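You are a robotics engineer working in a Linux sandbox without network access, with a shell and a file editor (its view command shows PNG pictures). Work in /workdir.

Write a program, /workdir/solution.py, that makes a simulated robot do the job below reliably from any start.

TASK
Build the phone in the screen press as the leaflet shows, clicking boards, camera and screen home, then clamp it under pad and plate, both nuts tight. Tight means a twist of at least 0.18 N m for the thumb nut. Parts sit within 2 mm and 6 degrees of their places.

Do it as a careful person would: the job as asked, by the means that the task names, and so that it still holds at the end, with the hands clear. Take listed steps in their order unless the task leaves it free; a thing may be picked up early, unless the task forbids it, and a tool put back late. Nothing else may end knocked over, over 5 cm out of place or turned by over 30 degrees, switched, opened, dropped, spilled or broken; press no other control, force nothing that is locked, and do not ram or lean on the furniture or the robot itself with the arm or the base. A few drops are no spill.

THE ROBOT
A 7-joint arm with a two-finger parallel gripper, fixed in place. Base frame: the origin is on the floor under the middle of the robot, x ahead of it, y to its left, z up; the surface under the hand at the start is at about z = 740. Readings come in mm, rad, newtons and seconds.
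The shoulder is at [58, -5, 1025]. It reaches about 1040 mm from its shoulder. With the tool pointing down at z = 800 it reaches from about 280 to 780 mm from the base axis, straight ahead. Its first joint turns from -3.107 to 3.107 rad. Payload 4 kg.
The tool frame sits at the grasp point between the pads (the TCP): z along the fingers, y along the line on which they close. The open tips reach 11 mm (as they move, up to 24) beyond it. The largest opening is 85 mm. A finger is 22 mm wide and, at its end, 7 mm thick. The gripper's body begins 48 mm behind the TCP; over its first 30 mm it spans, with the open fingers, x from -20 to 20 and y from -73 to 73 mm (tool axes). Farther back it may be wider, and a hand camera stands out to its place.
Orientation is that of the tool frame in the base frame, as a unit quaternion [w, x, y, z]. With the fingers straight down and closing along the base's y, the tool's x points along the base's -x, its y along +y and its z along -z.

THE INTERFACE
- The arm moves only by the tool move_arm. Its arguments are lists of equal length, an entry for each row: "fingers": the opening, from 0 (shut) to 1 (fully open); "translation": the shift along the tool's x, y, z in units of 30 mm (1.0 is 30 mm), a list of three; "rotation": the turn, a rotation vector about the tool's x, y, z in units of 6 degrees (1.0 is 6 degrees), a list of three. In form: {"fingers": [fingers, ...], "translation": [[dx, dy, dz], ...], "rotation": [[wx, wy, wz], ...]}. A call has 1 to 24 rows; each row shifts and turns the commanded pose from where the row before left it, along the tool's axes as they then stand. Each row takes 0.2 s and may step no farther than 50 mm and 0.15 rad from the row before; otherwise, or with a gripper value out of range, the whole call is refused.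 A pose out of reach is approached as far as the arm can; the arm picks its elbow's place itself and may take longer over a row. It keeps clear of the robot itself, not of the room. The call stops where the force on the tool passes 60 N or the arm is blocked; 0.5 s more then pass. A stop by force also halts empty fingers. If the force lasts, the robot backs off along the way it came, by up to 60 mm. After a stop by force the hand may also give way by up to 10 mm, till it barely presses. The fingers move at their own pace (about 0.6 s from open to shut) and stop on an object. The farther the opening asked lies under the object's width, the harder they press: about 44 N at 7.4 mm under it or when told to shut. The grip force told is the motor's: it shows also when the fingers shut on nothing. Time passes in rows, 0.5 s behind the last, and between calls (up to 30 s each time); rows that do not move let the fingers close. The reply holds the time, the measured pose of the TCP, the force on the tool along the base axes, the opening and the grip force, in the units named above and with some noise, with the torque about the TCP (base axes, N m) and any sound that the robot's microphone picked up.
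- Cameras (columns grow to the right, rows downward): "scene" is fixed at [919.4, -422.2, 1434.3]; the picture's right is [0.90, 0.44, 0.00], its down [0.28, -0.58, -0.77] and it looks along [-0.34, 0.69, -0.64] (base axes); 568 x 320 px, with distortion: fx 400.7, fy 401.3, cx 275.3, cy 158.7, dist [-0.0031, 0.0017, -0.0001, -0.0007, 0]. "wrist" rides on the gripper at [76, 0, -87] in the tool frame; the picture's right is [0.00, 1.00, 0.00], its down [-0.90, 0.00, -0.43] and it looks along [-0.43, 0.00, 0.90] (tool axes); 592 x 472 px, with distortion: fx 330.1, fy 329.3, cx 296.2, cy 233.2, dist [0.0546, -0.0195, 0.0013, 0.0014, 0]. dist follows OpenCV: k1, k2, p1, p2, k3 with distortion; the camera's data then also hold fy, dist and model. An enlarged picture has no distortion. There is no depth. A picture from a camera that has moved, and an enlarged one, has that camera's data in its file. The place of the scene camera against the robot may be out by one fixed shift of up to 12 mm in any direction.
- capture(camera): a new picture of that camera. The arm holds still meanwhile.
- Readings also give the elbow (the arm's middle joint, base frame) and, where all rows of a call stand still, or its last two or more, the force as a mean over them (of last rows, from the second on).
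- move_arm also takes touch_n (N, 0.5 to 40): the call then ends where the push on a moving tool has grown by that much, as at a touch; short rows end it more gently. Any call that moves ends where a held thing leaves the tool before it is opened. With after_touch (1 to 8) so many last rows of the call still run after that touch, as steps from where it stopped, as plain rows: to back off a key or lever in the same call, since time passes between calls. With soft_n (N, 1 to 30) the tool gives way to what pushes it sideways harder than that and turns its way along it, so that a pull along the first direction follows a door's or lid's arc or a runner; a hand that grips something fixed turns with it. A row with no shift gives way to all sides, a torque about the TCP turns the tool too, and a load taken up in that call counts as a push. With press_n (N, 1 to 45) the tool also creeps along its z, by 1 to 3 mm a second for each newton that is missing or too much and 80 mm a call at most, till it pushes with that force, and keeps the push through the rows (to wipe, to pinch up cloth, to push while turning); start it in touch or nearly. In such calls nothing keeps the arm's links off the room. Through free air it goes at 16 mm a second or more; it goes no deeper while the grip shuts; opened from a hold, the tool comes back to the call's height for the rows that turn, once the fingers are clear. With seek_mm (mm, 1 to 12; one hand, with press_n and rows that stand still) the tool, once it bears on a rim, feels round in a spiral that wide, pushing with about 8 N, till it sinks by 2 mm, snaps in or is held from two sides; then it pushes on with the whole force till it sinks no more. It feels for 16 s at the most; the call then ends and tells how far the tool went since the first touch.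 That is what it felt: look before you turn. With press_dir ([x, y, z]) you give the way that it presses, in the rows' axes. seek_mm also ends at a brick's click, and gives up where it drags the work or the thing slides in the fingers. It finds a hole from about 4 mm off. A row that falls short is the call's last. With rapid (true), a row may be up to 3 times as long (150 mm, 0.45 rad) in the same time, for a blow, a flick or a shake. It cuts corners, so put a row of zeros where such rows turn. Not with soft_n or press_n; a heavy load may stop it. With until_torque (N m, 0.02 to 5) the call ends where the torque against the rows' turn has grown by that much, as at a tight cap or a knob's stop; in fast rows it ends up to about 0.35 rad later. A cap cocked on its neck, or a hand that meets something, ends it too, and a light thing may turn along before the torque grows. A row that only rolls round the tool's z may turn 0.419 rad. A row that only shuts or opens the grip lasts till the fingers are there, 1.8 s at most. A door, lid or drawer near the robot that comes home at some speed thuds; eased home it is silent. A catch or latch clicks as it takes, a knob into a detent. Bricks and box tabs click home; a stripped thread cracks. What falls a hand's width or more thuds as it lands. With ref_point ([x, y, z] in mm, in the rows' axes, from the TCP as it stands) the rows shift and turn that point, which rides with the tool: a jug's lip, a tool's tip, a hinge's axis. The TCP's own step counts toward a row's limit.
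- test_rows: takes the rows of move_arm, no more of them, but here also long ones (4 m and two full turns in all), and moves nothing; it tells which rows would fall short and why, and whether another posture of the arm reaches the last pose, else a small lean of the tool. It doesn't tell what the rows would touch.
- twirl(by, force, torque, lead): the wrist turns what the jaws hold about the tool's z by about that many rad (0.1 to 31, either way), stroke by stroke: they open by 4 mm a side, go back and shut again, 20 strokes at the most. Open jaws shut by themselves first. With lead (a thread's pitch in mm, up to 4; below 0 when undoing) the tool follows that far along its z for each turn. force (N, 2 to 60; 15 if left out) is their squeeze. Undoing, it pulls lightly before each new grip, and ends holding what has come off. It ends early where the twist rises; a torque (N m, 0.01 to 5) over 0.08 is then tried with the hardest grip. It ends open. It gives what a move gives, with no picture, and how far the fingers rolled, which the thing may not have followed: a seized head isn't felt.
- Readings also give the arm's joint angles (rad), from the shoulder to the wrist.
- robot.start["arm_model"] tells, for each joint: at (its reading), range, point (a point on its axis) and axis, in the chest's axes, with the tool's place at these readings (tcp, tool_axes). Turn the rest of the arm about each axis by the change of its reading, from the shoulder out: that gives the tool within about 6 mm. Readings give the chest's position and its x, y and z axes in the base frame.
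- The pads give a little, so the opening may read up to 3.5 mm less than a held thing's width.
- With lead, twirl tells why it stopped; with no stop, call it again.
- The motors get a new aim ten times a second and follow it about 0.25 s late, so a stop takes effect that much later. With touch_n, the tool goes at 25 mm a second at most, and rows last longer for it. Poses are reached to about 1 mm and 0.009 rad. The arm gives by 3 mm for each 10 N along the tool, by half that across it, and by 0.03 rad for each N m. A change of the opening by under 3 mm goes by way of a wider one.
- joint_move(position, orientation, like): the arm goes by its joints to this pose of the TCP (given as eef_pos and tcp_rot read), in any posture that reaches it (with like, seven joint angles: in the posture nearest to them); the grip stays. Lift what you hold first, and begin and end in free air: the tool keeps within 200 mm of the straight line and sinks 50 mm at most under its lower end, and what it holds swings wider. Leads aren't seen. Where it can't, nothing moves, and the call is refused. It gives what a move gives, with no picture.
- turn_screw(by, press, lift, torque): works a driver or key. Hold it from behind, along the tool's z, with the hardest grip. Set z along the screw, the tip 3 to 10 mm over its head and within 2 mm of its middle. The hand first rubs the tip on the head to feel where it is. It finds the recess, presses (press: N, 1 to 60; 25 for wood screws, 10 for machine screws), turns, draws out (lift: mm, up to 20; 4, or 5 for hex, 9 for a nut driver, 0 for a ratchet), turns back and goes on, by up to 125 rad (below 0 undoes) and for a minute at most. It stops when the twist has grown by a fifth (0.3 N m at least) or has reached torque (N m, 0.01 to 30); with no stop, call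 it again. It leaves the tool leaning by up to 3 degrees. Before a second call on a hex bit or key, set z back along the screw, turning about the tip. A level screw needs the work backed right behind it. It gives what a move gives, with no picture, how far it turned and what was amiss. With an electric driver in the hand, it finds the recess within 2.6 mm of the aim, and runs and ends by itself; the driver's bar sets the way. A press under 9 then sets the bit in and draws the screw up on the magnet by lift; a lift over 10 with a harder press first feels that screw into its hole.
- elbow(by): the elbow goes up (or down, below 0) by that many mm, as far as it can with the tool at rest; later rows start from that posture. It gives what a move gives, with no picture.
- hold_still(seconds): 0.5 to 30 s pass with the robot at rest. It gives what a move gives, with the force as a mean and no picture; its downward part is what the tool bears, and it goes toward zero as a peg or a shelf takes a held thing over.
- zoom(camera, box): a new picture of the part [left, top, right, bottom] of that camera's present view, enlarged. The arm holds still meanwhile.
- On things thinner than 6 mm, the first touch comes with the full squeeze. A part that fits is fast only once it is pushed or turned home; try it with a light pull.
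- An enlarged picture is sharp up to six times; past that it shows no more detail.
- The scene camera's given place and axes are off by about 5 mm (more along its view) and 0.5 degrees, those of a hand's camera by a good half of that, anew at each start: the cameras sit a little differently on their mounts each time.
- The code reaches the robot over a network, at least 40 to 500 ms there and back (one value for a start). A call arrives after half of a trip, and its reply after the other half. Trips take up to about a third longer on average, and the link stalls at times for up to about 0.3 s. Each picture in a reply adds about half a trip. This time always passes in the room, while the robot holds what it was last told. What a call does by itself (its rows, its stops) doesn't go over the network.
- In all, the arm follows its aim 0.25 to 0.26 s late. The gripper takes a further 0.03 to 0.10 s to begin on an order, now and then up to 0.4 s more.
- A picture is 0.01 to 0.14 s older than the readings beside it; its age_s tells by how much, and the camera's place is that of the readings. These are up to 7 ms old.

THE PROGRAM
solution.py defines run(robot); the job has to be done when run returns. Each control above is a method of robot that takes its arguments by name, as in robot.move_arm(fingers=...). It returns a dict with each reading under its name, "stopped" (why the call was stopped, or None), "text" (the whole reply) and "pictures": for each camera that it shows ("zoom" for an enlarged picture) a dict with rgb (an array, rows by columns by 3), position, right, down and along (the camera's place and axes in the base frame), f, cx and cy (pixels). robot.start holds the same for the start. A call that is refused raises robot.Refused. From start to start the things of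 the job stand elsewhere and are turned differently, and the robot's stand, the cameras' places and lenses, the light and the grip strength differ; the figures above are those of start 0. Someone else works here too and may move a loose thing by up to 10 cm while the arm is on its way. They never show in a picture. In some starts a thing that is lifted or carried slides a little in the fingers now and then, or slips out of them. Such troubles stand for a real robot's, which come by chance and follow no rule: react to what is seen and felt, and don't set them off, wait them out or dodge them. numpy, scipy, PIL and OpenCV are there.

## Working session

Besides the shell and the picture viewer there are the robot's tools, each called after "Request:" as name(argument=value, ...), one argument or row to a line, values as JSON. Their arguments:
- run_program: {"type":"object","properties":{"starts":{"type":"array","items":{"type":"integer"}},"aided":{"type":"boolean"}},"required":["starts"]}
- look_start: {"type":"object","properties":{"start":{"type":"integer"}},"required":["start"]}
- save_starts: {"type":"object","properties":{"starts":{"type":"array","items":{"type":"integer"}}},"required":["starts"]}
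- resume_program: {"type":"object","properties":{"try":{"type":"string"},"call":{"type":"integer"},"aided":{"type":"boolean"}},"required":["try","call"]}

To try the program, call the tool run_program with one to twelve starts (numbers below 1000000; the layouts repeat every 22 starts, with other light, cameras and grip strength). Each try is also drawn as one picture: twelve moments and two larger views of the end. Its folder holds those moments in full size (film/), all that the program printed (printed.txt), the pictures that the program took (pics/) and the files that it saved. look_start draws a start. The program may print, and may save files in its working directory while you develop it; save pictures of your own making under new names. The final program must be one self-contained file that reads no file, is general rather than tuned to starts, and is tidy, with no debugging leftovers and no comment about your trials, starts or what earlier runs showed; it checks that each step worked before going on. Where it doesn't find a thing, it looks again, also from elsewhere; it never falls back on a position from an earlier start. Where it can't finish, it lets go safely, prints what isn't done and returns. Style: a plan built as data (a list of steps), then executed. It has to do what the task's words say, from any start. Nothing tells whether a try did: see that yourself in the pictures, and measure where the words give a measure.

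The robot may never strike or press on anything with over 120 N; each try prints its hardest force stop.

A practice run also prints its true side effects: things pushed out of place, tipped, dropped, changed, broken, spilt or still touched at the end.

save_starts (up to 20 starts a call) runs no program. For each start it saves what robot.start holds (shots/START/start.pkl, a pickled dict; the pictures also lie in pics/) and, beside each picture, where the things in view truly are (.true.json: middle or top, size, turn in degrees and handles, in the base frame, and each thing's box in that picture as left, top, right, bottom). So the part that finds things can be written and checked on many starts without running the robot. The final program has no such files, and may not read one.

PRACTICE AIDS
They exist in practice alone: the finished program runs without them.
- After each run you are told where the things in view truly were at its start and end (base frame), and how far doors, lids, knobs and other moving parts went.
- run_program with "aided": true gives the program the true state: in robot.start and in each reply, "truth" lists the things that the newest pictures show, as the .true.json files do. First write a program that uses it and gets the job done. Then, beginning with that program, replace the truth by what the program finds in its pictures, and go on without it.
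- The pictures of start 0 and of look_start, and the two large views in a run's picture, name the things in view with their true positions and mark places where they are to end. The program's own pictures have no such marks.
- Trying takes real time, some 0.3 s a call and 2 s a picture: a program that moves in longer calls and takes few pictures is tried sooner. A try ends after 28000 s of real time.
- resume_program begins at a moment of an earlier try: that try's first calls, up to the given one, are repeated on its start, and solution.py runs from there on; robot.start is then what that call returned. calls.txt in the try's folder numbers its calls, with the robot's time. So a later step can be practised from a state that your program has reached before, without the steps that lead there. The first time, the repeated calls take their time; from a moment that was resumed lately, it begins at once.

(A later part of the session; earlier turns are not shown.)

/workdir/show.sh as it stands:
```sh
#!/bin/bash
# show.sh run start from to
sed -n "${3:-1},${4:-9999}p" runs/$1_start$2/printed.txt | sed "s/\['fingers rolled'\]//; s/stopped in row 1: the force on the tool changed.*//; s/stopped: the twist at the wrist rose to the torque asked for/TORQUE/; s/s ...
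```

```bash
cd /workdir && for s in 6 9; do echo "--- $s"; W=150 ./show.sh 019 $s $(grep -n "== tighten" runs/019_start$s/printed.txt | head -1 | cut -d: -f1) | grep -v -E "^   open|^   after|pic " | sed -E 's/ at pos \[[0-9. ]+ ([0-9.]+) *\] .*/ z \1/; s/   shut pos \[[^]]*\]/   shut/; s/ t [0-9]+ \|//' ; done
```

```text
--- 6
== tighten t=1738 calls=921 pics=171
MODE 1
nut 1 0.06 z 824.1
   shut F [ 0.06 -0.06  0.18] T [-0.05 -0.05  0.03] gap 25.0 ff 34.8 
    ! 934 heard: pop
    -0.02/0/0 0.01/-0/0 -0.01/-0/0 0.02/1/2 0.04/2/0 -0.01/1/0 0.02/-0/2 0.06/-1/1 -0.01/0/0 0.00/-0/2 0.01/0/2 0.06/-0/3 0.04/0/3 0.09/0/3
nut 2 0.06 z 823.8
   shut F [-0.12 -0.38 -0.04] T [ 0.01 -0.02 -0.03] gap 26.6 ff 35.1 
    -0.01/0/1 -0.04/-0/0 -0.03/0/0 -0.02/2/1 -0.03/1/0 -0.04/1/0 -0.04/-0/1 0.01/0/0 -0.08/0/0
nut 1 0.14 z 823.3
   shut F [-0.99 -0.57  0.34] T [-0.03  0.06 -0.05] gap 25.4 ff 34.6 
    ! 995 heard: pop
    0.04/0/3 0.10/-0/3 0.07/1/5 0.07/0/3 0.08/-0/2 0.14/2/2 0.13/1/4 0.11/1/4 0.09/2/4 0.16/0/2
nut 2 0.14 z 823.8
   shut F [ 0.06 -0.29 -0.01] T [-0.01  0.07  0.  ] gap 24.6 ff 34.5 
    ! 1015 heard: snap
    0.01/0/1 -0.01/-0/3 0.01/0/0 0.00/-0/3 0.02/0/3 -0.02/-0/0 0.01/0/1 0.03/-0/0 0.33/0/1
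nut 1 0.24 z 823.3
   shut F [1.08 0.49 0.06] T [-0.09  0.12 -0.09] gap 25.8 ff 34.3 
    0.26/1/1
nut 2 0.24 z 823.1
   shut F [-1.51 -1.6   1.24] T [-0.02 -0.18  0.09] gap 26.4 ff 34.5 
    0.28/1/3
nut 1 0.24 z 823.2
   shut F [-0.33 -0.32  0.29] T [-0.15  0.18 -0.12] gap 25.7 ff 34.3 
    0.32/1/2
nut 2 0.24 z 823.2
   shut F [-1.57 -1.02  0.8 ] T [-0.06  0.1   0.05] gap 26.4 ff 34.6 
    0.30/1/3
  review press q 0.74 [-0.7   0.09  0.   -0.    0.   -0.3 ]
   nut on stud q 0.62 [-81.83   0.12   0.01] 0.68 err [-0.3 -0.5  0.1] yaw 0 tilt 1/0
   nut on stud q 0.61 [82.06  0.26  0.37] 0.34 err [0.1 0.2 0.5] yaw 0 tilt 0/0
The phone is built and clamped.
t=2023 calls=1110 pics=179
--- 9
== tighten t=1697 calls=1063 pics=189
MODE 1
nut 1 0.06 z 824.1
   shut F [1.75 0.95 0.1 ] T [ 0.06 -0.05 -0.01] gap 26.4 ff 23.6 
    0.03/0/3 0.03/-0/3 0.01/1/2 0.00/2/3 0.05/4/1 -0.04/2/2 0.01/5/2 0.00/3/2 -0.01/2/2 0.03/4/3 0.01/4/2 0.01/2/2 -0.01/1/3 0.06/2/1
nut 1 0.06 z 823.9
   shut F [ 1.23  0.71 -0.01] T [-0.04 -0.01 -0.03] gap 25.0 ff 24.4 
    0.07/0/4
nut 2 0.06 z 823.7
   shut F [-1.09 -0.5   0.55] T [-0.04  0.02 -0.02] gap 26.7 ff 23.4 
    ! 1135 heard: pop
    -0.01/0/2 -0.02/-0/2 0.00/-0/3 -0.03/0/1 -0.04/-0/0 0.03/-0/0 -0.05/-0/2 0.02/-2/1 0.00/-0/0 -0.01/-0/0 -0.04/1/0 -0.02/-0/0 -0.04/-2/2 0.02/-3/1
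nut 2 0.06 z 823.9
   shut F [0.2  0.08 0.09] T [ 0.03 -0.03  0.04] gap 26.6 ff 23.8 
    ! 1164 heard: snap
    -0.03/-0/1 -0.02/-2/0 -0.01/0/2 0.04/0/3 0.03/-0/1 -0.03/-0/1 -0.05/0/0 -0.02/-0/2 -0.02/-0/1 -0.03/-0/1 0.01/0/0 0.14/0/0
nut 1 0.14 z 823.3
   shut F [1.54 0.86 0.09] T [-0.03  0.03 -0.05] gap 26.4 ff 24.2 
    0.07/0/1 0.17/-1/2
nut 2 0.14 z 823.1
   shut F [-1.53 -1.79  0.82] T [-0.03  0.09  0.  ] gap 26.7 ff 23.6 
    -0.03/1/3 0.11/1/3 0.15/1/3
nut 1 0.24 z 823.2
   shut F [1.35 0.94 0.1 ] T [ 0.01 -0.12 -0.04] gap 26.7 ff 23.7 
    -0.07/0/1 0.11/-0/1 0.28/1/3
nut 2 0.24 z 822.5
   shut F [0.62 0.25 0.25] T [ 0.03 -0.06  0.07] gap 26.8 ff 24.1 
    0.10/0/3 -0.06/0/1 0.18/0/2 0.29/1/3
nut 1 0.24 z 823.2
   shut F [1.33 0.73 0.13] T [ 0.07 -0.18 -0.01] gap 26.8 ff 23.7 
    0.10/0/4 0.02/0/3 0.20/1/2 0.16/-0/1 0.25/-0/0
nut 2 0.24 z 823.2
   shut F [0.7  0.14 0.29] T [0.02 0.05 0.07] gap 26.0 ff 23.5 
    0.18/-0/3 0.13/0/1 0.00/2/2 0.16/2/2 0.20/1/1 0.16/0/0 0.21/0/1 0.14/1/2 0.07/0/1 0.05/0/0 0.17/0/1 0.16/0/0 0.18/0/1 0.09/1/0
nut 2 0.24 z 823.
   shut F [-0.62  0.02 -0.28] T [-0.01  0.06 -0.07] gap 25.3 ff 23.4 
    0.10/-0/0 0.28/0/0
  review press q 0.73 [-0.85  0.17 -0.    0.   -0.   -0.08]
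   nut on stud q 0.58 [-81.8    0.4    0.15] 1.08 err [ 0.1 -0.2  0.3] yaw 0 tilt 1/0
   nut on stud q 0.63 [81.68 -0.15 -0.43] 0.72 err [-0.8  0.6 -0.3] yaw 0 tilt 1/0
The phone is built and clamped.
t=2077 calls=1355 pics=197
```

```bash
cd /workdir && for s in 7 8; do echo "--- $s"; W=170 ./show.sh 019 $s $(grep -n "== tighten" runs/019_start$s/printed.txt | head -1 | cut -d: -f1) | grep -E "roll|heard| at pos" | sed -E 's/ at pos \[[0-9. ]+ ([0-9.]+) *\] .*/ z \1/; s/ pos \[[^]]*\]//; s/ t [0-9]+ \|//; s/: the torque grew.*//' | paste - - ; done
```

```text
--- 7
nut 1 0.06 z 823.9	   roll 144 F [ 3.5  1.1 -0.1] T [-0.04  0.03  0.03] gap 24.9 ff 18.3 
nut 1 0.06 z 824.4	   roll 288 F [-1.1  2.3  0.3] T [-0.05  0.06  0.03] gap 25.0 ff 19.3 
nut 1 0.06 z 824.6	    ! 906 heard: pop | stopped in row 22
   roll 414 F [-0.3 -0.7 -0.7] T [ 0.   -0.05 -0.02] gap 24.9 ff 17.8 heard: pop | stopped in row 22	nut 2 0.06 z 824.2
   roll 144 F [-0.3  2.2  1. ] T [-0.03  0.04 -0.01] gap 26.9 ff 25.2 	nut 2 0.06 z 823.7
   roll 190 F [0.3 0.4 0.4] T [-0.06 -0.05  0.02] gap 26.4 ff 22.4 stopped in row 9	nut 1 0.14 z 822.8
   roll 81 F [-1.1 -0.3  0. ] T [-0.13  0.    0.03] gap 26.0 ff 18.6 stopped in row 15	nut 2 0.14 z 823.5
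    ! 965 heard: snap | stopped in row 21	   roll 118 F [0.5 1.1 0.1] T [ 0.   -0.02 -0.11] gap 26.8 ff 23.5 heard: snap | stopped in row 21
nut 1 0.24 z 822.9	   roll 144 F [-0.6 -0.5 -0.5] T [0.05 0.01 0.14] gap 26.9 ff 21.6 
nut 1 0.24 z 822.9	   roll 146 F [-0.2  0.  -0.4] T [ 0.04 -0.1  -0.09] gap 26.5 ff 26.1 stopped in row 2
nut 2 0.24 z 823.3	   roll 15 F [-0.6  0.8  0.2] T [ 0.   -0.08  0.07] gap 25.2 ff 17.7 stopped in row 4
nut 1 0.24 z 822.1	   roll 34 F [-0.3  0.1 -0.4] T [-0.03 -0.03  0.04] gap 25.7 ff 17.9 stopped in row 8
nut 2 0.24 z 823.9	   roll 26 F [ 0.6 -0.2 -0.2] T [-0.02 -0.11  0.1 ] gap 25.2 ff 17.2 stopped in row 6
--- 8
nut 1 0.06 z 823.1	   roll 49 F [-1.5  1.3 -0.1] T [ 0.    0.05 -0.05] gap 26.4 ff 22.8 stopped in row 9
nut 2 0.06 z 824.8	   roll 144 F [-1.7  1.8  0.5] T [0.12 0.04 0.  ] gap 26.7 ff 24.8 
nut 2 0.06 z 825.	   roll 285 F [-0.1  0.4 -0.4] T [-0.01  0.01 -0.04] gap 26.0 ff 22.2 stopped in row 24
    ! 829 heard: pop	   after 284.5003347688431 F [0.6  0.44 0.09] T [ 0.   -0.01 -0.01] gap 26.0 ff 21.9 heard: pop
nut 1 0.14 z 823.6	   roll 49 F [1.6 0.2 0.6] T [ 0.02 -0.03  0.02] gap 24.7 ff 18.2 stopped in row 10
nut 2 0.14 z 823.8	    ! 853 heard: snap | stopped in row 11
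   roll 62 F [-0.9  0.   0.3] T [-0.08  0.01 -0.01] gap 25.3 ff 19.5 heard: snap | stopped in row 11	nut 1 0.24 z 823.6
   roll 5 F [0.9 0.  0.2] T [-0.02 -0.2   0.08] gap 25.4 ff 21.6 stopped in row 3	nut 2 0.24 z 824.
   roll 16 F [-1.2  0.1  0.8] T [0.01 0.05 0.03] gap 25.0 ff 17.5 stopped in row 4	nut 1 0.24 z 823.3
   roll 5 F [ 0.2 -0.4  1.5] T [-0.05 -0.14  0.15] gap 25.3 ff 21.3 stopped in row 3	nut 2 0.24 z 823.2
   roll 16 F [ 0.3 -0.6 -0.2] T [-0.07 -0.03 -0.03] gap 25.1 ff 17.6 stopped in row 4	
```

```bash
cd /workdir
ls runs/019_start2/pics | head -40 | tr '\n' ' '; cat runs/019_start2/pics/$(ls runs/019_start2/pics | grep json | sed -n 12p); ls runs/019_start5/pics | tail -30 | tr '\n' ' '; cat offlib.py; cat montage.py | head -30
```

```text
000_scene.json 000_scene.png 000_wrist.json 000_wrist.png 002_scene.json 002_scene.png 004_wrist.json 004_wrist.png 006_wrist.json 006_wrist.png 009_wrist.json 009_wrist.png 013_wrist.json 013_wrist.png 015_wrist.json 015_wrist.png 018_wrist.json 018_wrist.png 020_wrist.json 020_wrist.png 023_zoom.json 023_zoom.png 025_zoom.json 025_zoom.png 028_zoom.json 028_zoom.png 030_zoom.json 030_zoom.png 033_zoom.json 033_zoom.png 035_zoom.json 035_zoom.png 060_zoom.json 060_zoom.png 062_zoom.json 062_zoom.png 065_zoom.json 065_zoom.png 067_zoom.json 067_zoom.png {"position": [678.0, 279.2, 997.6], "right": [-0.7072, -0.707, 0.0032], "down": [-0.6379, 0.6401, 0.4283], "along": [-0.3048, 0.3009, -0.9036], "f": 582.0, "cx": 84.4, "cy": 365.4, "age_s": 0.039}411_zoom.json 411_zoom.png 423_zoom.json 423_zoom.png 425_zoom.json 425_zoom.png 428_zoom.json 428_zoom.png 430_zoom.json 430_zoom.png 433_zoom.json 433_zoom.png 447_zoom.json 447_zoom.png 449_zoom.json 449_zoom.png 452_zoom.json 452_zoom.png 460_zoom.json 460_zoom.png 462_zoom.json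 462_zoom.png 466_zoom.json 466_zoom.png 468_zoom.json 468_zoom.png 471_zoom.json 471_zoom.png 473_zoom.json 473_zoom.png import glob,pickle
src=''.join(open(f).read() for f in sorted(glob.glob('/workdir/src/[1-9]*.py')))
exec(compile(src,'src','exec'))
np.set_printoptions(precision=2,suppress=True,linewidth=170)
NAMES={'phone housing':'housing','card reader':'card reader','loudspeaker':'speaker','vibration motor':'motor','phone battery':'battery','foam pad':'pad','pressure plate':'plate','main board':'main board','charging board':'charging board','selfie camera':'camera','new screen':'screen','thumb nut':'nut','screen press':'press','blue job board':'board'}
def note(*a): print(*a)
def mkview(o,mount=np.eye(4),gains=np.ones(3)):
    v=View(list(o['pictures'].values())[0],mount,gains)
    for b in finger_boxes(o['gap'])+[PALM]: v.hide(o['tool'],b,1.5)
    return v
def draw(model,pose,v):
    im=(np.clip(v.rgb,0,1)*255*(0.6+0.4*v.open[...,None])).astype(np.uint8).copy()
    for f in model.faces:
        if f.edges: cv2.polylines(im,[(v.project(carry(pose,np.c_[f.outline,np.full(len(f.outline),f.z)]))*16).astype(np.int32)],True,(255,0,255),1,cv2.LINE_AA,4)
    return im
def save(n,im): cv2.imwrite(n,im[...,::-1])
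def desc(model,pose): return f"{model.middle(pose)} yaw {swing_and_yaw(pose)[1]:.1f} tilt {tilt_of(pose):.1f}"
def edge_report(model,items,window=1.3,prior=1.0,minn=6):
    """items: (pose, view). per model edge: offset along the normal and height, for far and near sides"""
    E=model.edges; acc={}
    for pose,v in items:
        t=trace_edges(model,pose,v,window)
        if not t: continue
        n=t['plane']@pose[:3,:3]
        for k,i in enumerate(t['index']):
            f=model.faces[int(E['face'][i])]
            nn=E['normal'][i]
            key=(int(E['face'][i]),(float(round(nn[0],1))+0,float(round(nn[1],1))+0) if len(f.outline)<=8 and len(f.outline)!=8 or f.outline.shape[0]==8 and max(abs(nn))>.99 else 'r',bool(t['facing'][k]))
            acc.setdefault(key,[]).append((n[k]@nn,n[k][2],t['miss'][k],t['weight'][k],E['point'][i]@nn))
    for key in sorted(acc,key=str):
        a=np.array(acc[key])
        if a[:,3].sum()<minn: continue
        st=robust_step(a[:,:2],a[:,2],a[:,3],0.25,np.array([.1,1/prior**2]),np.zeros(2))
        r=a[:,2]+a[:,:2]@st
        slope=a[:,1]/a[:,0]
        print(f"face {key[0]:2d} n {str(key[1]):12s} {'near' if key[2] else 'far ':4s} at {np.median(a[:,4]):7.2f} out {st[0]:5.2f} dz {st[1]:5.2f} n {a[:,3].sum():5.0f} mad {np.median(abs(r)):.2f} slope {slope.min():.2f}..{slope.max():.2f}")
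def views005():
    L=pickle.load(open('runs/005_start0/log.pkl','rb')); c=np.load('corr0.npy'); out=[]
    for o in L:
        p,R=o['tool']; T=shift(*p); T[:3,:3]=R; o['tool']=T; o['gap']=85.6
        out.append(mkview(o,shift(*c[:3])@spin(c[3:])))
    return out

def load010(s):
    L,truth,st=pickle.load(open(f'runs/010_start{s}/log.pkl','rb'))
    gains=white_balance([mkview(o) for o in L if o['tag']=='screen press'])
    vs=[mkview(o,gains=gains) for o in L if o['tag']=='screen press']
    t=[t for t in truth if t['name']=='screen press'][0]
    pose,mount=calibrate(MODELS['press'],shift(t['centre'][0],t['centre'][1],746)@turn(Z,-45),vs)
    return L,truth,st,pose,mount,gains
def load017(s):
    L,truth,st=pickle.load(open(f'runs/017_start{s}/log.pkl','rb'))
    gains=white_balance([mkview(o) for o in L])
    return [mkview(o,gains=gains) for o in L],truth,st
import sys
from PIL import Image
out=sys.argv[1]; cols=int(sys.argv[2]); sc=float(sys.argv[3]); fs=sys.argv[4:]
ims=[Image.open(f).convert('RGB') for f in fs]
ims=[i.resize((int(i.width*sc),int(i.height*sc)),Image.LANCZOS) for i in ims]
w=max(i.width for i in ims);h=max(i.height for i in ims)
rows=(len(ims)+cols-1)//cols
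m=Image.new('RGB',(w*cols,h*rows))
for k,i in enumerate(ims): m.paste(i,((k%cols)*w,(k//cols)*h))
m.save(out)
```

```bash
cd /workdir && P=runs/019_start5/pics; ls $P | grep png | sed -n 76,96p | tr '\n' ' '; python montage.py v/m1.png 3 0.8 $(ls $P/*.png | sed -n '78p;79p;80p;81p;82p;85p')
```

```text
401_zoom.png 403_zoom.png 405_zoom.png 408_zoom.png 411_zoom.png 423_zoom.png 425_zoom.png 428_zoom.png 430_zoom.png 433_zoom.png 447_zoom.png 449_zoom.png 452_zoom.png 460_zoom.png 462_zoom.png 466_zoom.png 468_zoom.png 471_zoom.png 473_zoom.png 
```

View /workdir/v/m1.png

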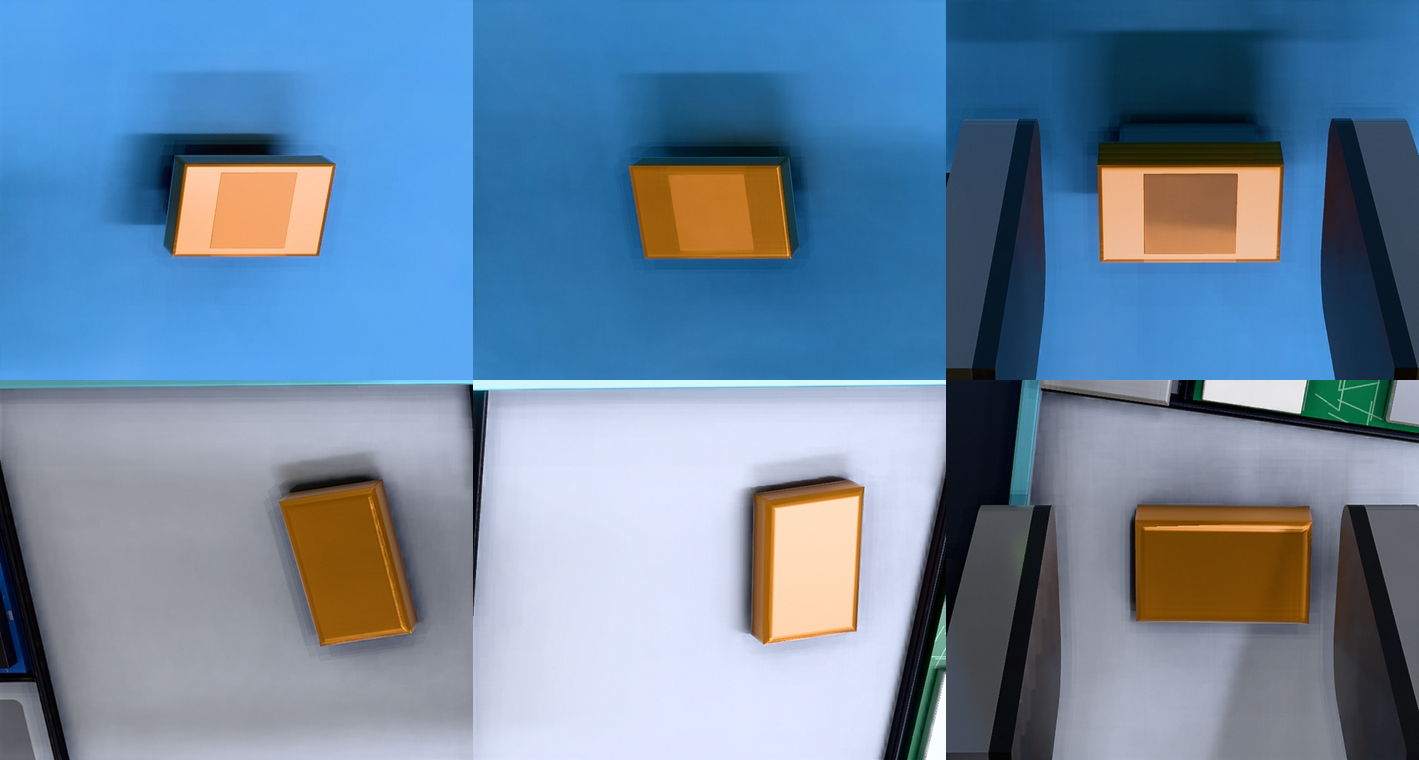

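```bash
cd /workdir; wc -l src/*.py; cat build.sh show.sh; cat src/10_geometry.py src/20_arm.py
```

```text
  146 src/10_geometry.py
  266 src/20_arm.py
  257 src/30_models.py
  357 src/40_vision.py
  154 src/50_bench.py
  211 src/60_finder.py
  284 src/70_hands.py
  314 src/80_job.py
 1989 total
#!/bin/bash
# dev: with notes; final: notes stripped
cd /workdir
if [ "$1" = final ]; then cat src/*.py | grep -v -E '^\s*note\(' > solution.py; else cat src/*.py dev_tail.py $1 > solution.py; fi
python -c "import solution" && wc -l solution.py
#!/bin/bash
# show.sh run start from to
sed -n "${3:-1},${4:-9999}p" runs/$1_start$2/printed.txt | sed "s/\['fingers rolled'\]//; s/stopped in row 1: the force on the tool changed.*//; s/stopped: the twist at the wrist rose to the torque asked for/TORQUE/; s/stopped: it has come off its thread and is still held/OFF/; s/; the commanded pose is now the measured one//" | cut -c1-${W:-140}
"""Build a phone in the screen press and clamp it under pad and plate.

Lengths are in mm and poses are 4x4 matrices in the base frame. The press, the
job board and every part have their x along the phone, toward its camera end,
their y away from the robot and their origin in the middle of their underside.
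"""
import copy
import itertools
import math
import re
from dataclasses import dataclass, replace

import cv2
import numpy as np
from scipy.spatial.transform import Rotation


class Trouble(Exception):
    """A step did not work out."""


# ------------------------------------------------------------------ geometry

X, Y, Z = np.eye(3)
inverse = np.linalg.inv


def shift(x=0.0, y=0.0, z=0.0):
    pose = np.eye(4)
    pose[:3, 3] = x, y, z
    return pose


def spin(vector):
    pose = np.eye(4)
    pose[:3, :3] = cv2.Rodrigues(np.array(vector, float))[0]
    return pose


def turn(axis, degrees):
    return spin(np.asarray(axis, float) * math.radians(degrees))


def carry(pose, points):
    return np.asarray(points, float) @ pose[:3, :3].T + pose[:3, 3]


def place_of(pose):
    return pose[:3, 3].copy()


def rotation_vector(pose):
    return Rotation.from_matrix(pose[:3, :3]).as_rotvec()


def difference(start, end):
    """The shift and the turn, along the base's axes, that lead from one pose to the other."""
    return np.r_[place_of(end) - place_of(start), rotation_vector(end @ inverse(start))]


def nudged(pose, step):
    return shift(*(place_of(pose) + step[:3])) @ spin(step[3:]) @ shift(*-place_of(pose)) @ pose


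def angle_between(first, second):
    return math.degrees(np.linalg.norm(rotation_vector(inverse(first) @ second)))


def tilt_of(pose):
    return math.degrees(math.acos(np.clip(pose[2, 2], -1, 1)))


def swing_and_yaw(pose):
    """Split an orientation into a turn about the vertical and a later swing."""
    axis = np.cross(Z, pose[:3, 2])
    size = np.linalg.norm(axis)
    swing = axis / size * math.atan2(size, pose[2, 2]) if size > 1e-9 else np.zeros(3)
    return swing, heading_of((spin(-swing) @ pose)[:, 0])


def yaw_of(pose):
    return swing_and_yaw(pose)[1]


def heading_of(vector):
    return math.degrees(math.atan2(vector[1], vector[0]))


def level_pose(place, yaw):
    return shift(*place) @ turn(Z, yaw)


def wrap(degrees, period=360):
    return (degrees + period / 2) % period - period / 2


def unit(vectors):
    return vectors / np.maximum(np.linalg.norm(vectors, axis=-1, keepdims=True), 1e-9)


def flat(vector):
    return vector * np.array([1.0, 1.0, 0.0])


def spaced(low, high, step):
    return np.linspace(low, high, max(2, math.ceil((high - low) / step) + 1))


def corners(xs, ys, zs):
    return np.array(list(itertools.product(xs, ys, zs)), float)


FLIP = turn(Y, 180)


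def pointing_down(yaw):
    return turn(Z, yaw) @ FLIP


class Relief:
    """The heights of everything on the bench, as the top faces of boxes."""

    def __init__(self, floor, boxes):
        """Each box is the pose of its top face's middle with half its length and width."""
        self.floor = floor
        self.poses = np.array([pose for pose, _ in boxes]).reshape(-1, 4, 4)
        self.halves = np.array([half for _, half in boxes], float).reshape(-1, 2)

    def heights(self, points, margin=0.0):
        if not len(self.poses):
            return np.full(len(points), self.floor)
        origin, axes = self.poses[:, :3, 3], self.poses[:, :3, :3]
        dx = points[:, 0, None] - origin[:, 0]
        dy = points[:, 1, None] - origin[:, 1]
        dz = -(dx * axes[:, 0, 2] + dy * axes[:, 1, 2]) / axes[:, 2, 2]
        inside, margin = True, np.reshape(margin, (-1, 1))
        for k in range(2):
            along = dx * axes[:, 0, k] + dy * axes[:, 1, k] + dz * axes[:, 2, k]
            inside = inside & (abs(along) < self.halves[:, k] + margin / axes[:, 2, 2] ** k)
        slope = np.hypot(axes[:, 0, 2], axes[:, 1, 2]) / axes[:, 2, 2]
        return np.where(inside, origin[:, 2] + dz + margin * slope, self.floor).max(axis=1, initial=self.floor)

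    def clearance(self, points, margin=0.0):
        return float((points[:, 2] - self.heights(points, margin)).min())


# ----------------------------------------------------------------------- arm

FULL_GAP = 85.0
PAD_HALF_WIDTH = 11.0
PAD_THICKNESS = 7.0
ARM_STIFFNESS = 1.6
SPLAY = 0.25
THREAD_PITCH = 1.0


def tip_depth(gap):
    """How far the fingertips reach beyond the TCP; they swing on an arc."""
    return math.sqrt(55.0 ** 2 - (gap / 2 - 6.5) ** 2) - 30.85


def finger_boxes(gap):
    """Pads, their backs and their links, as x, y and z ranges in the tool frame."""
    tip, inner = tip_depth(gap), gap / 2
    one_side = [
        (PAD_HALF_WIDTH, (inner, inner + PAD_THICKNESS), (tip - 38, tip)),
        (8, (inner + PAD_THICKNESS, inner + 14), (tip - 38, tip - 9)),
        (18, (inner, inner + 20), (tip - 60, tip - 38)),
        (12, (inner + 20, min(inner + 55, 75)), (-75, tip - 46)),
    ]
    return [((-half, half), sorted((side * near, side * far)), heights)
            for half, (near, far), heights in one_side for side in (1, -1)]


PALM = ((-20, 20), (-73, 73), (-78, -48))
BODY_BOXES = [
    PALM,
    ((-40, 40), (-40, 40), (-340, -70)),
    ((55, 100), (-18, 18), (-120, -76)),
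    ((35, 78), (-50, 50), (-165, -125)),
    ((-60, -35), (-20, 20), (-110, -55)),
]


def box_skin(box, step):
    grid = corners(*(spaced(low, high, step) for low, high in box))
    on_face = [np.isclose(grid[:, k], end) for k in range(3) for end in box[k]]
    return grid[np.any(on_face, axis=0)]


BODY_POINTS = np.vstack([box_skin(box, 24) for box in BODY_BOXES])


def hand_points(gap):
    """Points all over the hand, each with the sideways margin that it needs."""
    boxes = finger_boxes(gap)
    tips = [corners(spaced(*xs, 4), spaced(*ys, 4), (zs[1], zs[1] - 6)) for xs, ys, zs in boxes[:2]]
    groups = [(np.vstack(tips), 0.0),
              (np.vstack([box_skin(box, 8) for box in boxes[:4]]), 0.0),
              (np.vstack([box_skin(box, 13) for box in boxes[4:]]), 5.0),
              (BODY_POINTS, 11.0)]
    return (np.vstack([points for points, _ in groups]),
            np.concatenate([np.full(len(points), margin) for points, margin in groups]))


class Arm:
    """Moves the tool and keeps track of its commanded and measured pose."""

    def __init__(self, robot):
        self.robot = robot
        model = robot.start["arm_model"]
        joints = np.array(model["point"]) + robot.start["chest position"]
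        tcp = np.array(model["tcp"]) + robot.start["chest position"]
        self.shoulder = np.r_[joints[0, :2], joints[1, 2]]
        self.links = np.linalg.norm(np.diff([joints[1], joints[3], joints[5], tcp], axis=0), axis=1)
        self.opening = FULL_GAP
        self.dice = np.random.default_rng(0)
        self.snaps = 0
        self.read(robot.start)
        self.aim = self.pose

    def read(self, reply):
        w, x, y, z = reply["tcp_rot"]
        self.pose = shift(*reply["eef_pos"])
        self.pose[:3, :3] = Rotation.from_quat([x, y, z, w]).as_matrix()
        self.gap = reply["finger_gap"]
        self.grip = reply["finger_force"]
        self.snaps += reply["text"].count("snap")
        self.joints = np.array(reply["joint angles"])
        self.force = np.array(reply.get("mean force", reply["contact_force"]))
        return reply

    def posture(self, pose, near=None):
        """Joint angles with the elbow up, or None if the pose is out of reach."""
        upper, fore, hand = self.links
        wrist = place_of(pose) - hand * pose[:3, 2] - self.shoulder
        span = np.linalg.norm(wrist)
        if not 290 < span < upper + fore - 4:
            return None
        heading = math.atan2(wrist[1], wrist[0])
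        lean = math.acos(wrist[2] / span) - math.acos((upper ** 2 + span ** 2 - fore ** 2) / (2 * upper * span))
        bend = math.pi - math.acos((upper ** 2 + fore ** 2 - span ** 2) / (2 * upper * fore))
        rest = (spin(Z * heading) @ spin(Y * (lean + bend))).T @ pose @ turn(Z, 180)
        angles = np.array([-math.atan2(rest[1, 2], rest[0, 2]), math.acos(np.clip(rest[2, 2], -1, 1)),
                           -math.atan2(rest[2, 1], -rest[2, 0])])
        choices = np.array([angles, angles * (1, -1, 1) + (math.pi, 0, math.pi)])
        middle = np.zeros(3) if near is None else near[4:]
        choices = middle + wrap(choices - middle, 2 * math.pi)
        cost = abs(choices - middle) @ ((1, 0, 0) if near is None else (1, 1, 1))
        return np.r_[-heading, lean, 0, bend, choices[cost.argmin()]]

    @staticmethod
    def within_limits(joints, spare=0.0):
        return joints is not None and bool(np.all(abs(joints[4:]) < np.array([2.9, 2.0, 2.95]) - spare))

    def reaches(self, pose, lift=45.0):
        postures = [self.posture(shift(z=height) @ pose) for height in (0, lift)]
        return all(self.within_limits(joints, (0, 0.02, 0.15)) for joints in postures)

    def course(self, start, goal, bow):
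        """Poses along a line that bows toward the robot, turning the way round that the wrist allows."""
        swing0, yaw0 = swing_and_yaw(start @ FLIP)
        swing1, yaw1 = swing_and_yaw(goal @ FLIP)
        short = wrap(yaw1 - yaw0)
        inward = -unit(flat(place_of(start) + place_of(goal)))
        options = []
        for twist in (short, short - math.copysign(360, short)):
            angle = math.hypot(math.radians(twist), np.linalg.norm(swing1 - swing0))
            distance = np.linalg.norm(place_of(goal) - place_of(start)) + 4 * bow
            count = max(1, math.ceil(max(distance / 12, angle / 0.065)))
            poses = [shift(*(place_of(start) * (1 - u) + place_of(goal) * u + 4 * u * (1 - u) * bow * inward))
                     @ spin(swing0 * (1 - u) + swing1 * u) @ pointing_down(yaw0 + twist * u)
                     for u in np.linspace(0, 1, count + 1)]
            joints, strain = self.joints, 0.0
            for pose in poses:
                found = self.posture(pose, joints)
                joints = joints if found is None else found
                strain += max(0.0, abs(joints[6]) - 2.95)
            options.append((strain + 1e-3 * abs(twist), poses))
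        return min(options, key=lambda option: option[0])[1]

    def follow(self, poses, rest=0, **options):
        """Send one row per pose, then `rest` rows that stand still."""
        poses = list(poses) + [poses[-1]] * rest
        for first in range(0, len(poses), 24):
            batch = [self.aim] + poses[first:first + 24]
            steps = [inverse(a) @ b for a, b in zip(batch, batch[1:])]
            reply = self.read(self.robot.move_arm(
                fingers=[self.opening / FULL_GAP] * len(steps),
                translation=[(place_of(step) / 30).tolist() for step in steps],
                rotation=[(np.degrees(rotation_vector(step)) / 6).tolist() for step in steps],
                **options))
            self.aim = batch[-1]
            if reply["stopped"] or "out of reach" in reply["text"] or "press_n" in options:
                self.resume_from(batch[0], batch[-1], reply)
                break
        return reply

    def resume_from(self, start, goal, reply):
        """Where the commanded pose lies after a call that was cut short."""
        if "on the row's line" in (reply["stopped"] or "") and angle_between(start, goal) < 0.5:
            line = unit(place_of(goal) - place_of(start))
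            self.aim = shift(*(line * (line @ (place_of(self.pose) - place_of(start))))) @ start
        else:
            self.aim = self.pose

    def line(self, goal, step=20.0, rest=0, **options):
        """A short straight move."""
        change = inverse(self.aim) @ goal
        count = max(1, math.ceil(max(np.linalg.norm(place_of(change)) / step, angle_between(self.aim, goal) / 6)))
        poses = [self.aim @ shift(*(place_of(change) * u)) @ spin(rotation_vector(change) * u)
                 for u in np.arange(1, count + 1) / count]
        return self.follow(poses, rest, **options)

    def rise(self, height, **options):
        return self.line(shift(z=height) @ self.aim, **options)

    def travel(self, goal, relief, load=None, headroom=10.0):
        """Go up, across and down, with hand and load clear of everything."""
        points, margins = hand_points(self.gap)
        margins = margins + 6
        if load is not None:
            points, margins = np.vstack([points, load]), np.r_[margins, np.full(len(load), 8.0)]
        for bow in (0, 70, 160):
            course = self.course(self.aim, goal, bow)
            lacks = np.array([headroom - relief.clearance(carry(pose, points), margins) for pose in course])
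            heights = np.array([pose[2, 3] for pose in course])
            cruise = (heights + lacks).max() if lacks.max() > 0 else 0.0
            across = [shift(z=max(0.0, cruise - height)) @ pose for pose, height in zip(course, heights)]
            if all(self.within_limits(self.posture(pose), (0, 0, -9)) for pose in across[1:]):
                break
        pace = 3 if angle_between(across[0], across[1]) < 2.6 else 2
        reply = self.follow(self.climb(course[0], across[0]) + across[:0:-pace][::-1]
                            + self.climb(across[-1], course[-1]))
        if reply["stopped"] or np.linalg.norm(place_of(self.pose) - place_of(goal)) > 8:
            raise Trouble("the arm was stopped on its way: " + (reply["stopped"] or "out of reach"))
        self.aim = nudged(self.aim, 0.3 * difference(self.aim, self.pose))

    @staticmethod
    def climb(start, goal):
        rise = goal[2, 3] - start[2, 3]
        if abs(rise) < 0.1:
            return []
        count = math.ceil(abs(rise) / 20)
        return [start] + [shift(z=rise * (k + 1) / count) @ start for k in range(count)] + [goal]

    def settle(self, goal, across=0.3, upright=0.45, tries=30):
        """Creep onto a pose. The joints move in small steps, so the aim is varied till one fits."""
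        outward = unit(flat(place_of(goal) - self.shoulder))
        axes = np.array([np.cross(Z, outward), outward, Z])
        tip = Z * tip_depth(self.gap)
        offset, roll = np.zeros(3), np.zeros(3)
        for attempt in range(tries):
            self.line(nudged(goal, np.r_[offset @ axes, roll[[1, 0, 2]] * (1, 1, 0) @ axes]))
            miss = axes @ (carry(self.pose, tip) - carry(goal, tip))
            off = abs(miss) > np.array([across, across, upright]) * (1 + attempt / tries)
            if not off.any():
                break
            off[1:] = off[1:].any()
            lag = axes @ (place_of(self.pose) - place_of(self.aim))
            self.aim = shift(*(off * lag * np.where(abs(lag) > 1.2, 0.7, 1 / min(attempt + 3, 6)) @ axes)) @ self.aim
            offset[off] = self.dice.uniform(-0.2, 0.2, off.sum())
            roll[off] = self.dice.uniform(-0.004, 0.004, off.sum())

    def set_gap(self, opening):
        self.opening = float(np.clip(opening, 0, FULL_GAP))
        return self.follow([self.aim], rest=2)

    def open_clear(self, relief):
        """Rise until the fingers can open wide, and open them."""
        hands = [hand_points(gap) for gap in np.linspace(self.gap, FULL_GAP, 6)]
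        lack = 6 - min(relief.clearance(carry(self.aim, points), margins + 4) for points, margins in hands)
        if lack > 0:
            self.rise(min(lack, 60))
        self.set_gap(FULL_GAP)

    def rest_force(self):
        self.follow([self.aim], rest=2)
        return self.force

    def tip(self):
        return carry(self.pose, Z * tip_depth(self.gap))

    def touch_down(self, depth, force=3.5):
        """Go down until something is felt; tells whether it was."""
        return bool(self.rise(-depth, step=40, touch_n=force)["stopped"])

    def bear(self, force, rest_force):
        """Push down with that force, easing off sideways so that the work is not dragged."""
        inward = unit(flat(self.shoulder - place_of(self.pose)))
        for _ in range(10):
            push = self.force - rest_force
            if push[2] > 0.9 * force:
                break
            down = min(max((force - push[2]) / ARM_STIFFNESS, 0.8), 5.0)
            aside = np.clip(flat(push) / (3 * ARM_STIFFNESS), -1, 1) + inward * down * SPLAY
            self.line(shift(*(aside - Z * down)) @ self.aim, rest=2)

    def back_off(self, height):
        """Come away upward from a push, by the way in which the arm springs back."""
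        self.line(shift(z=0.5) @ shift(*(place_of(self.pose) - place_of(self.aim))) @ self.aim)
        self.rise(height)

    def twirl(self, angle, torque):
        """Turn a nut down; gives the angle turned and whether the twist rose to the torque."""
        reply = self.read(self.robot.twirl(by=angle, force=20, lead=THREAD_PITCH, torque=torque))
        note('   twirl', angle, torque, brief(reply), [key for key in reply if 'roll' in key])
        self.aim, self.opening = self.pose, min(self.gap, FULL_GAP)
        rolled = re.search(r"fingers rolled: (-?[\d.]+)", reply["text"])
        return float(rolled[1]) if rolled else 0.0, "rose to the torque" in reply["text"]
```

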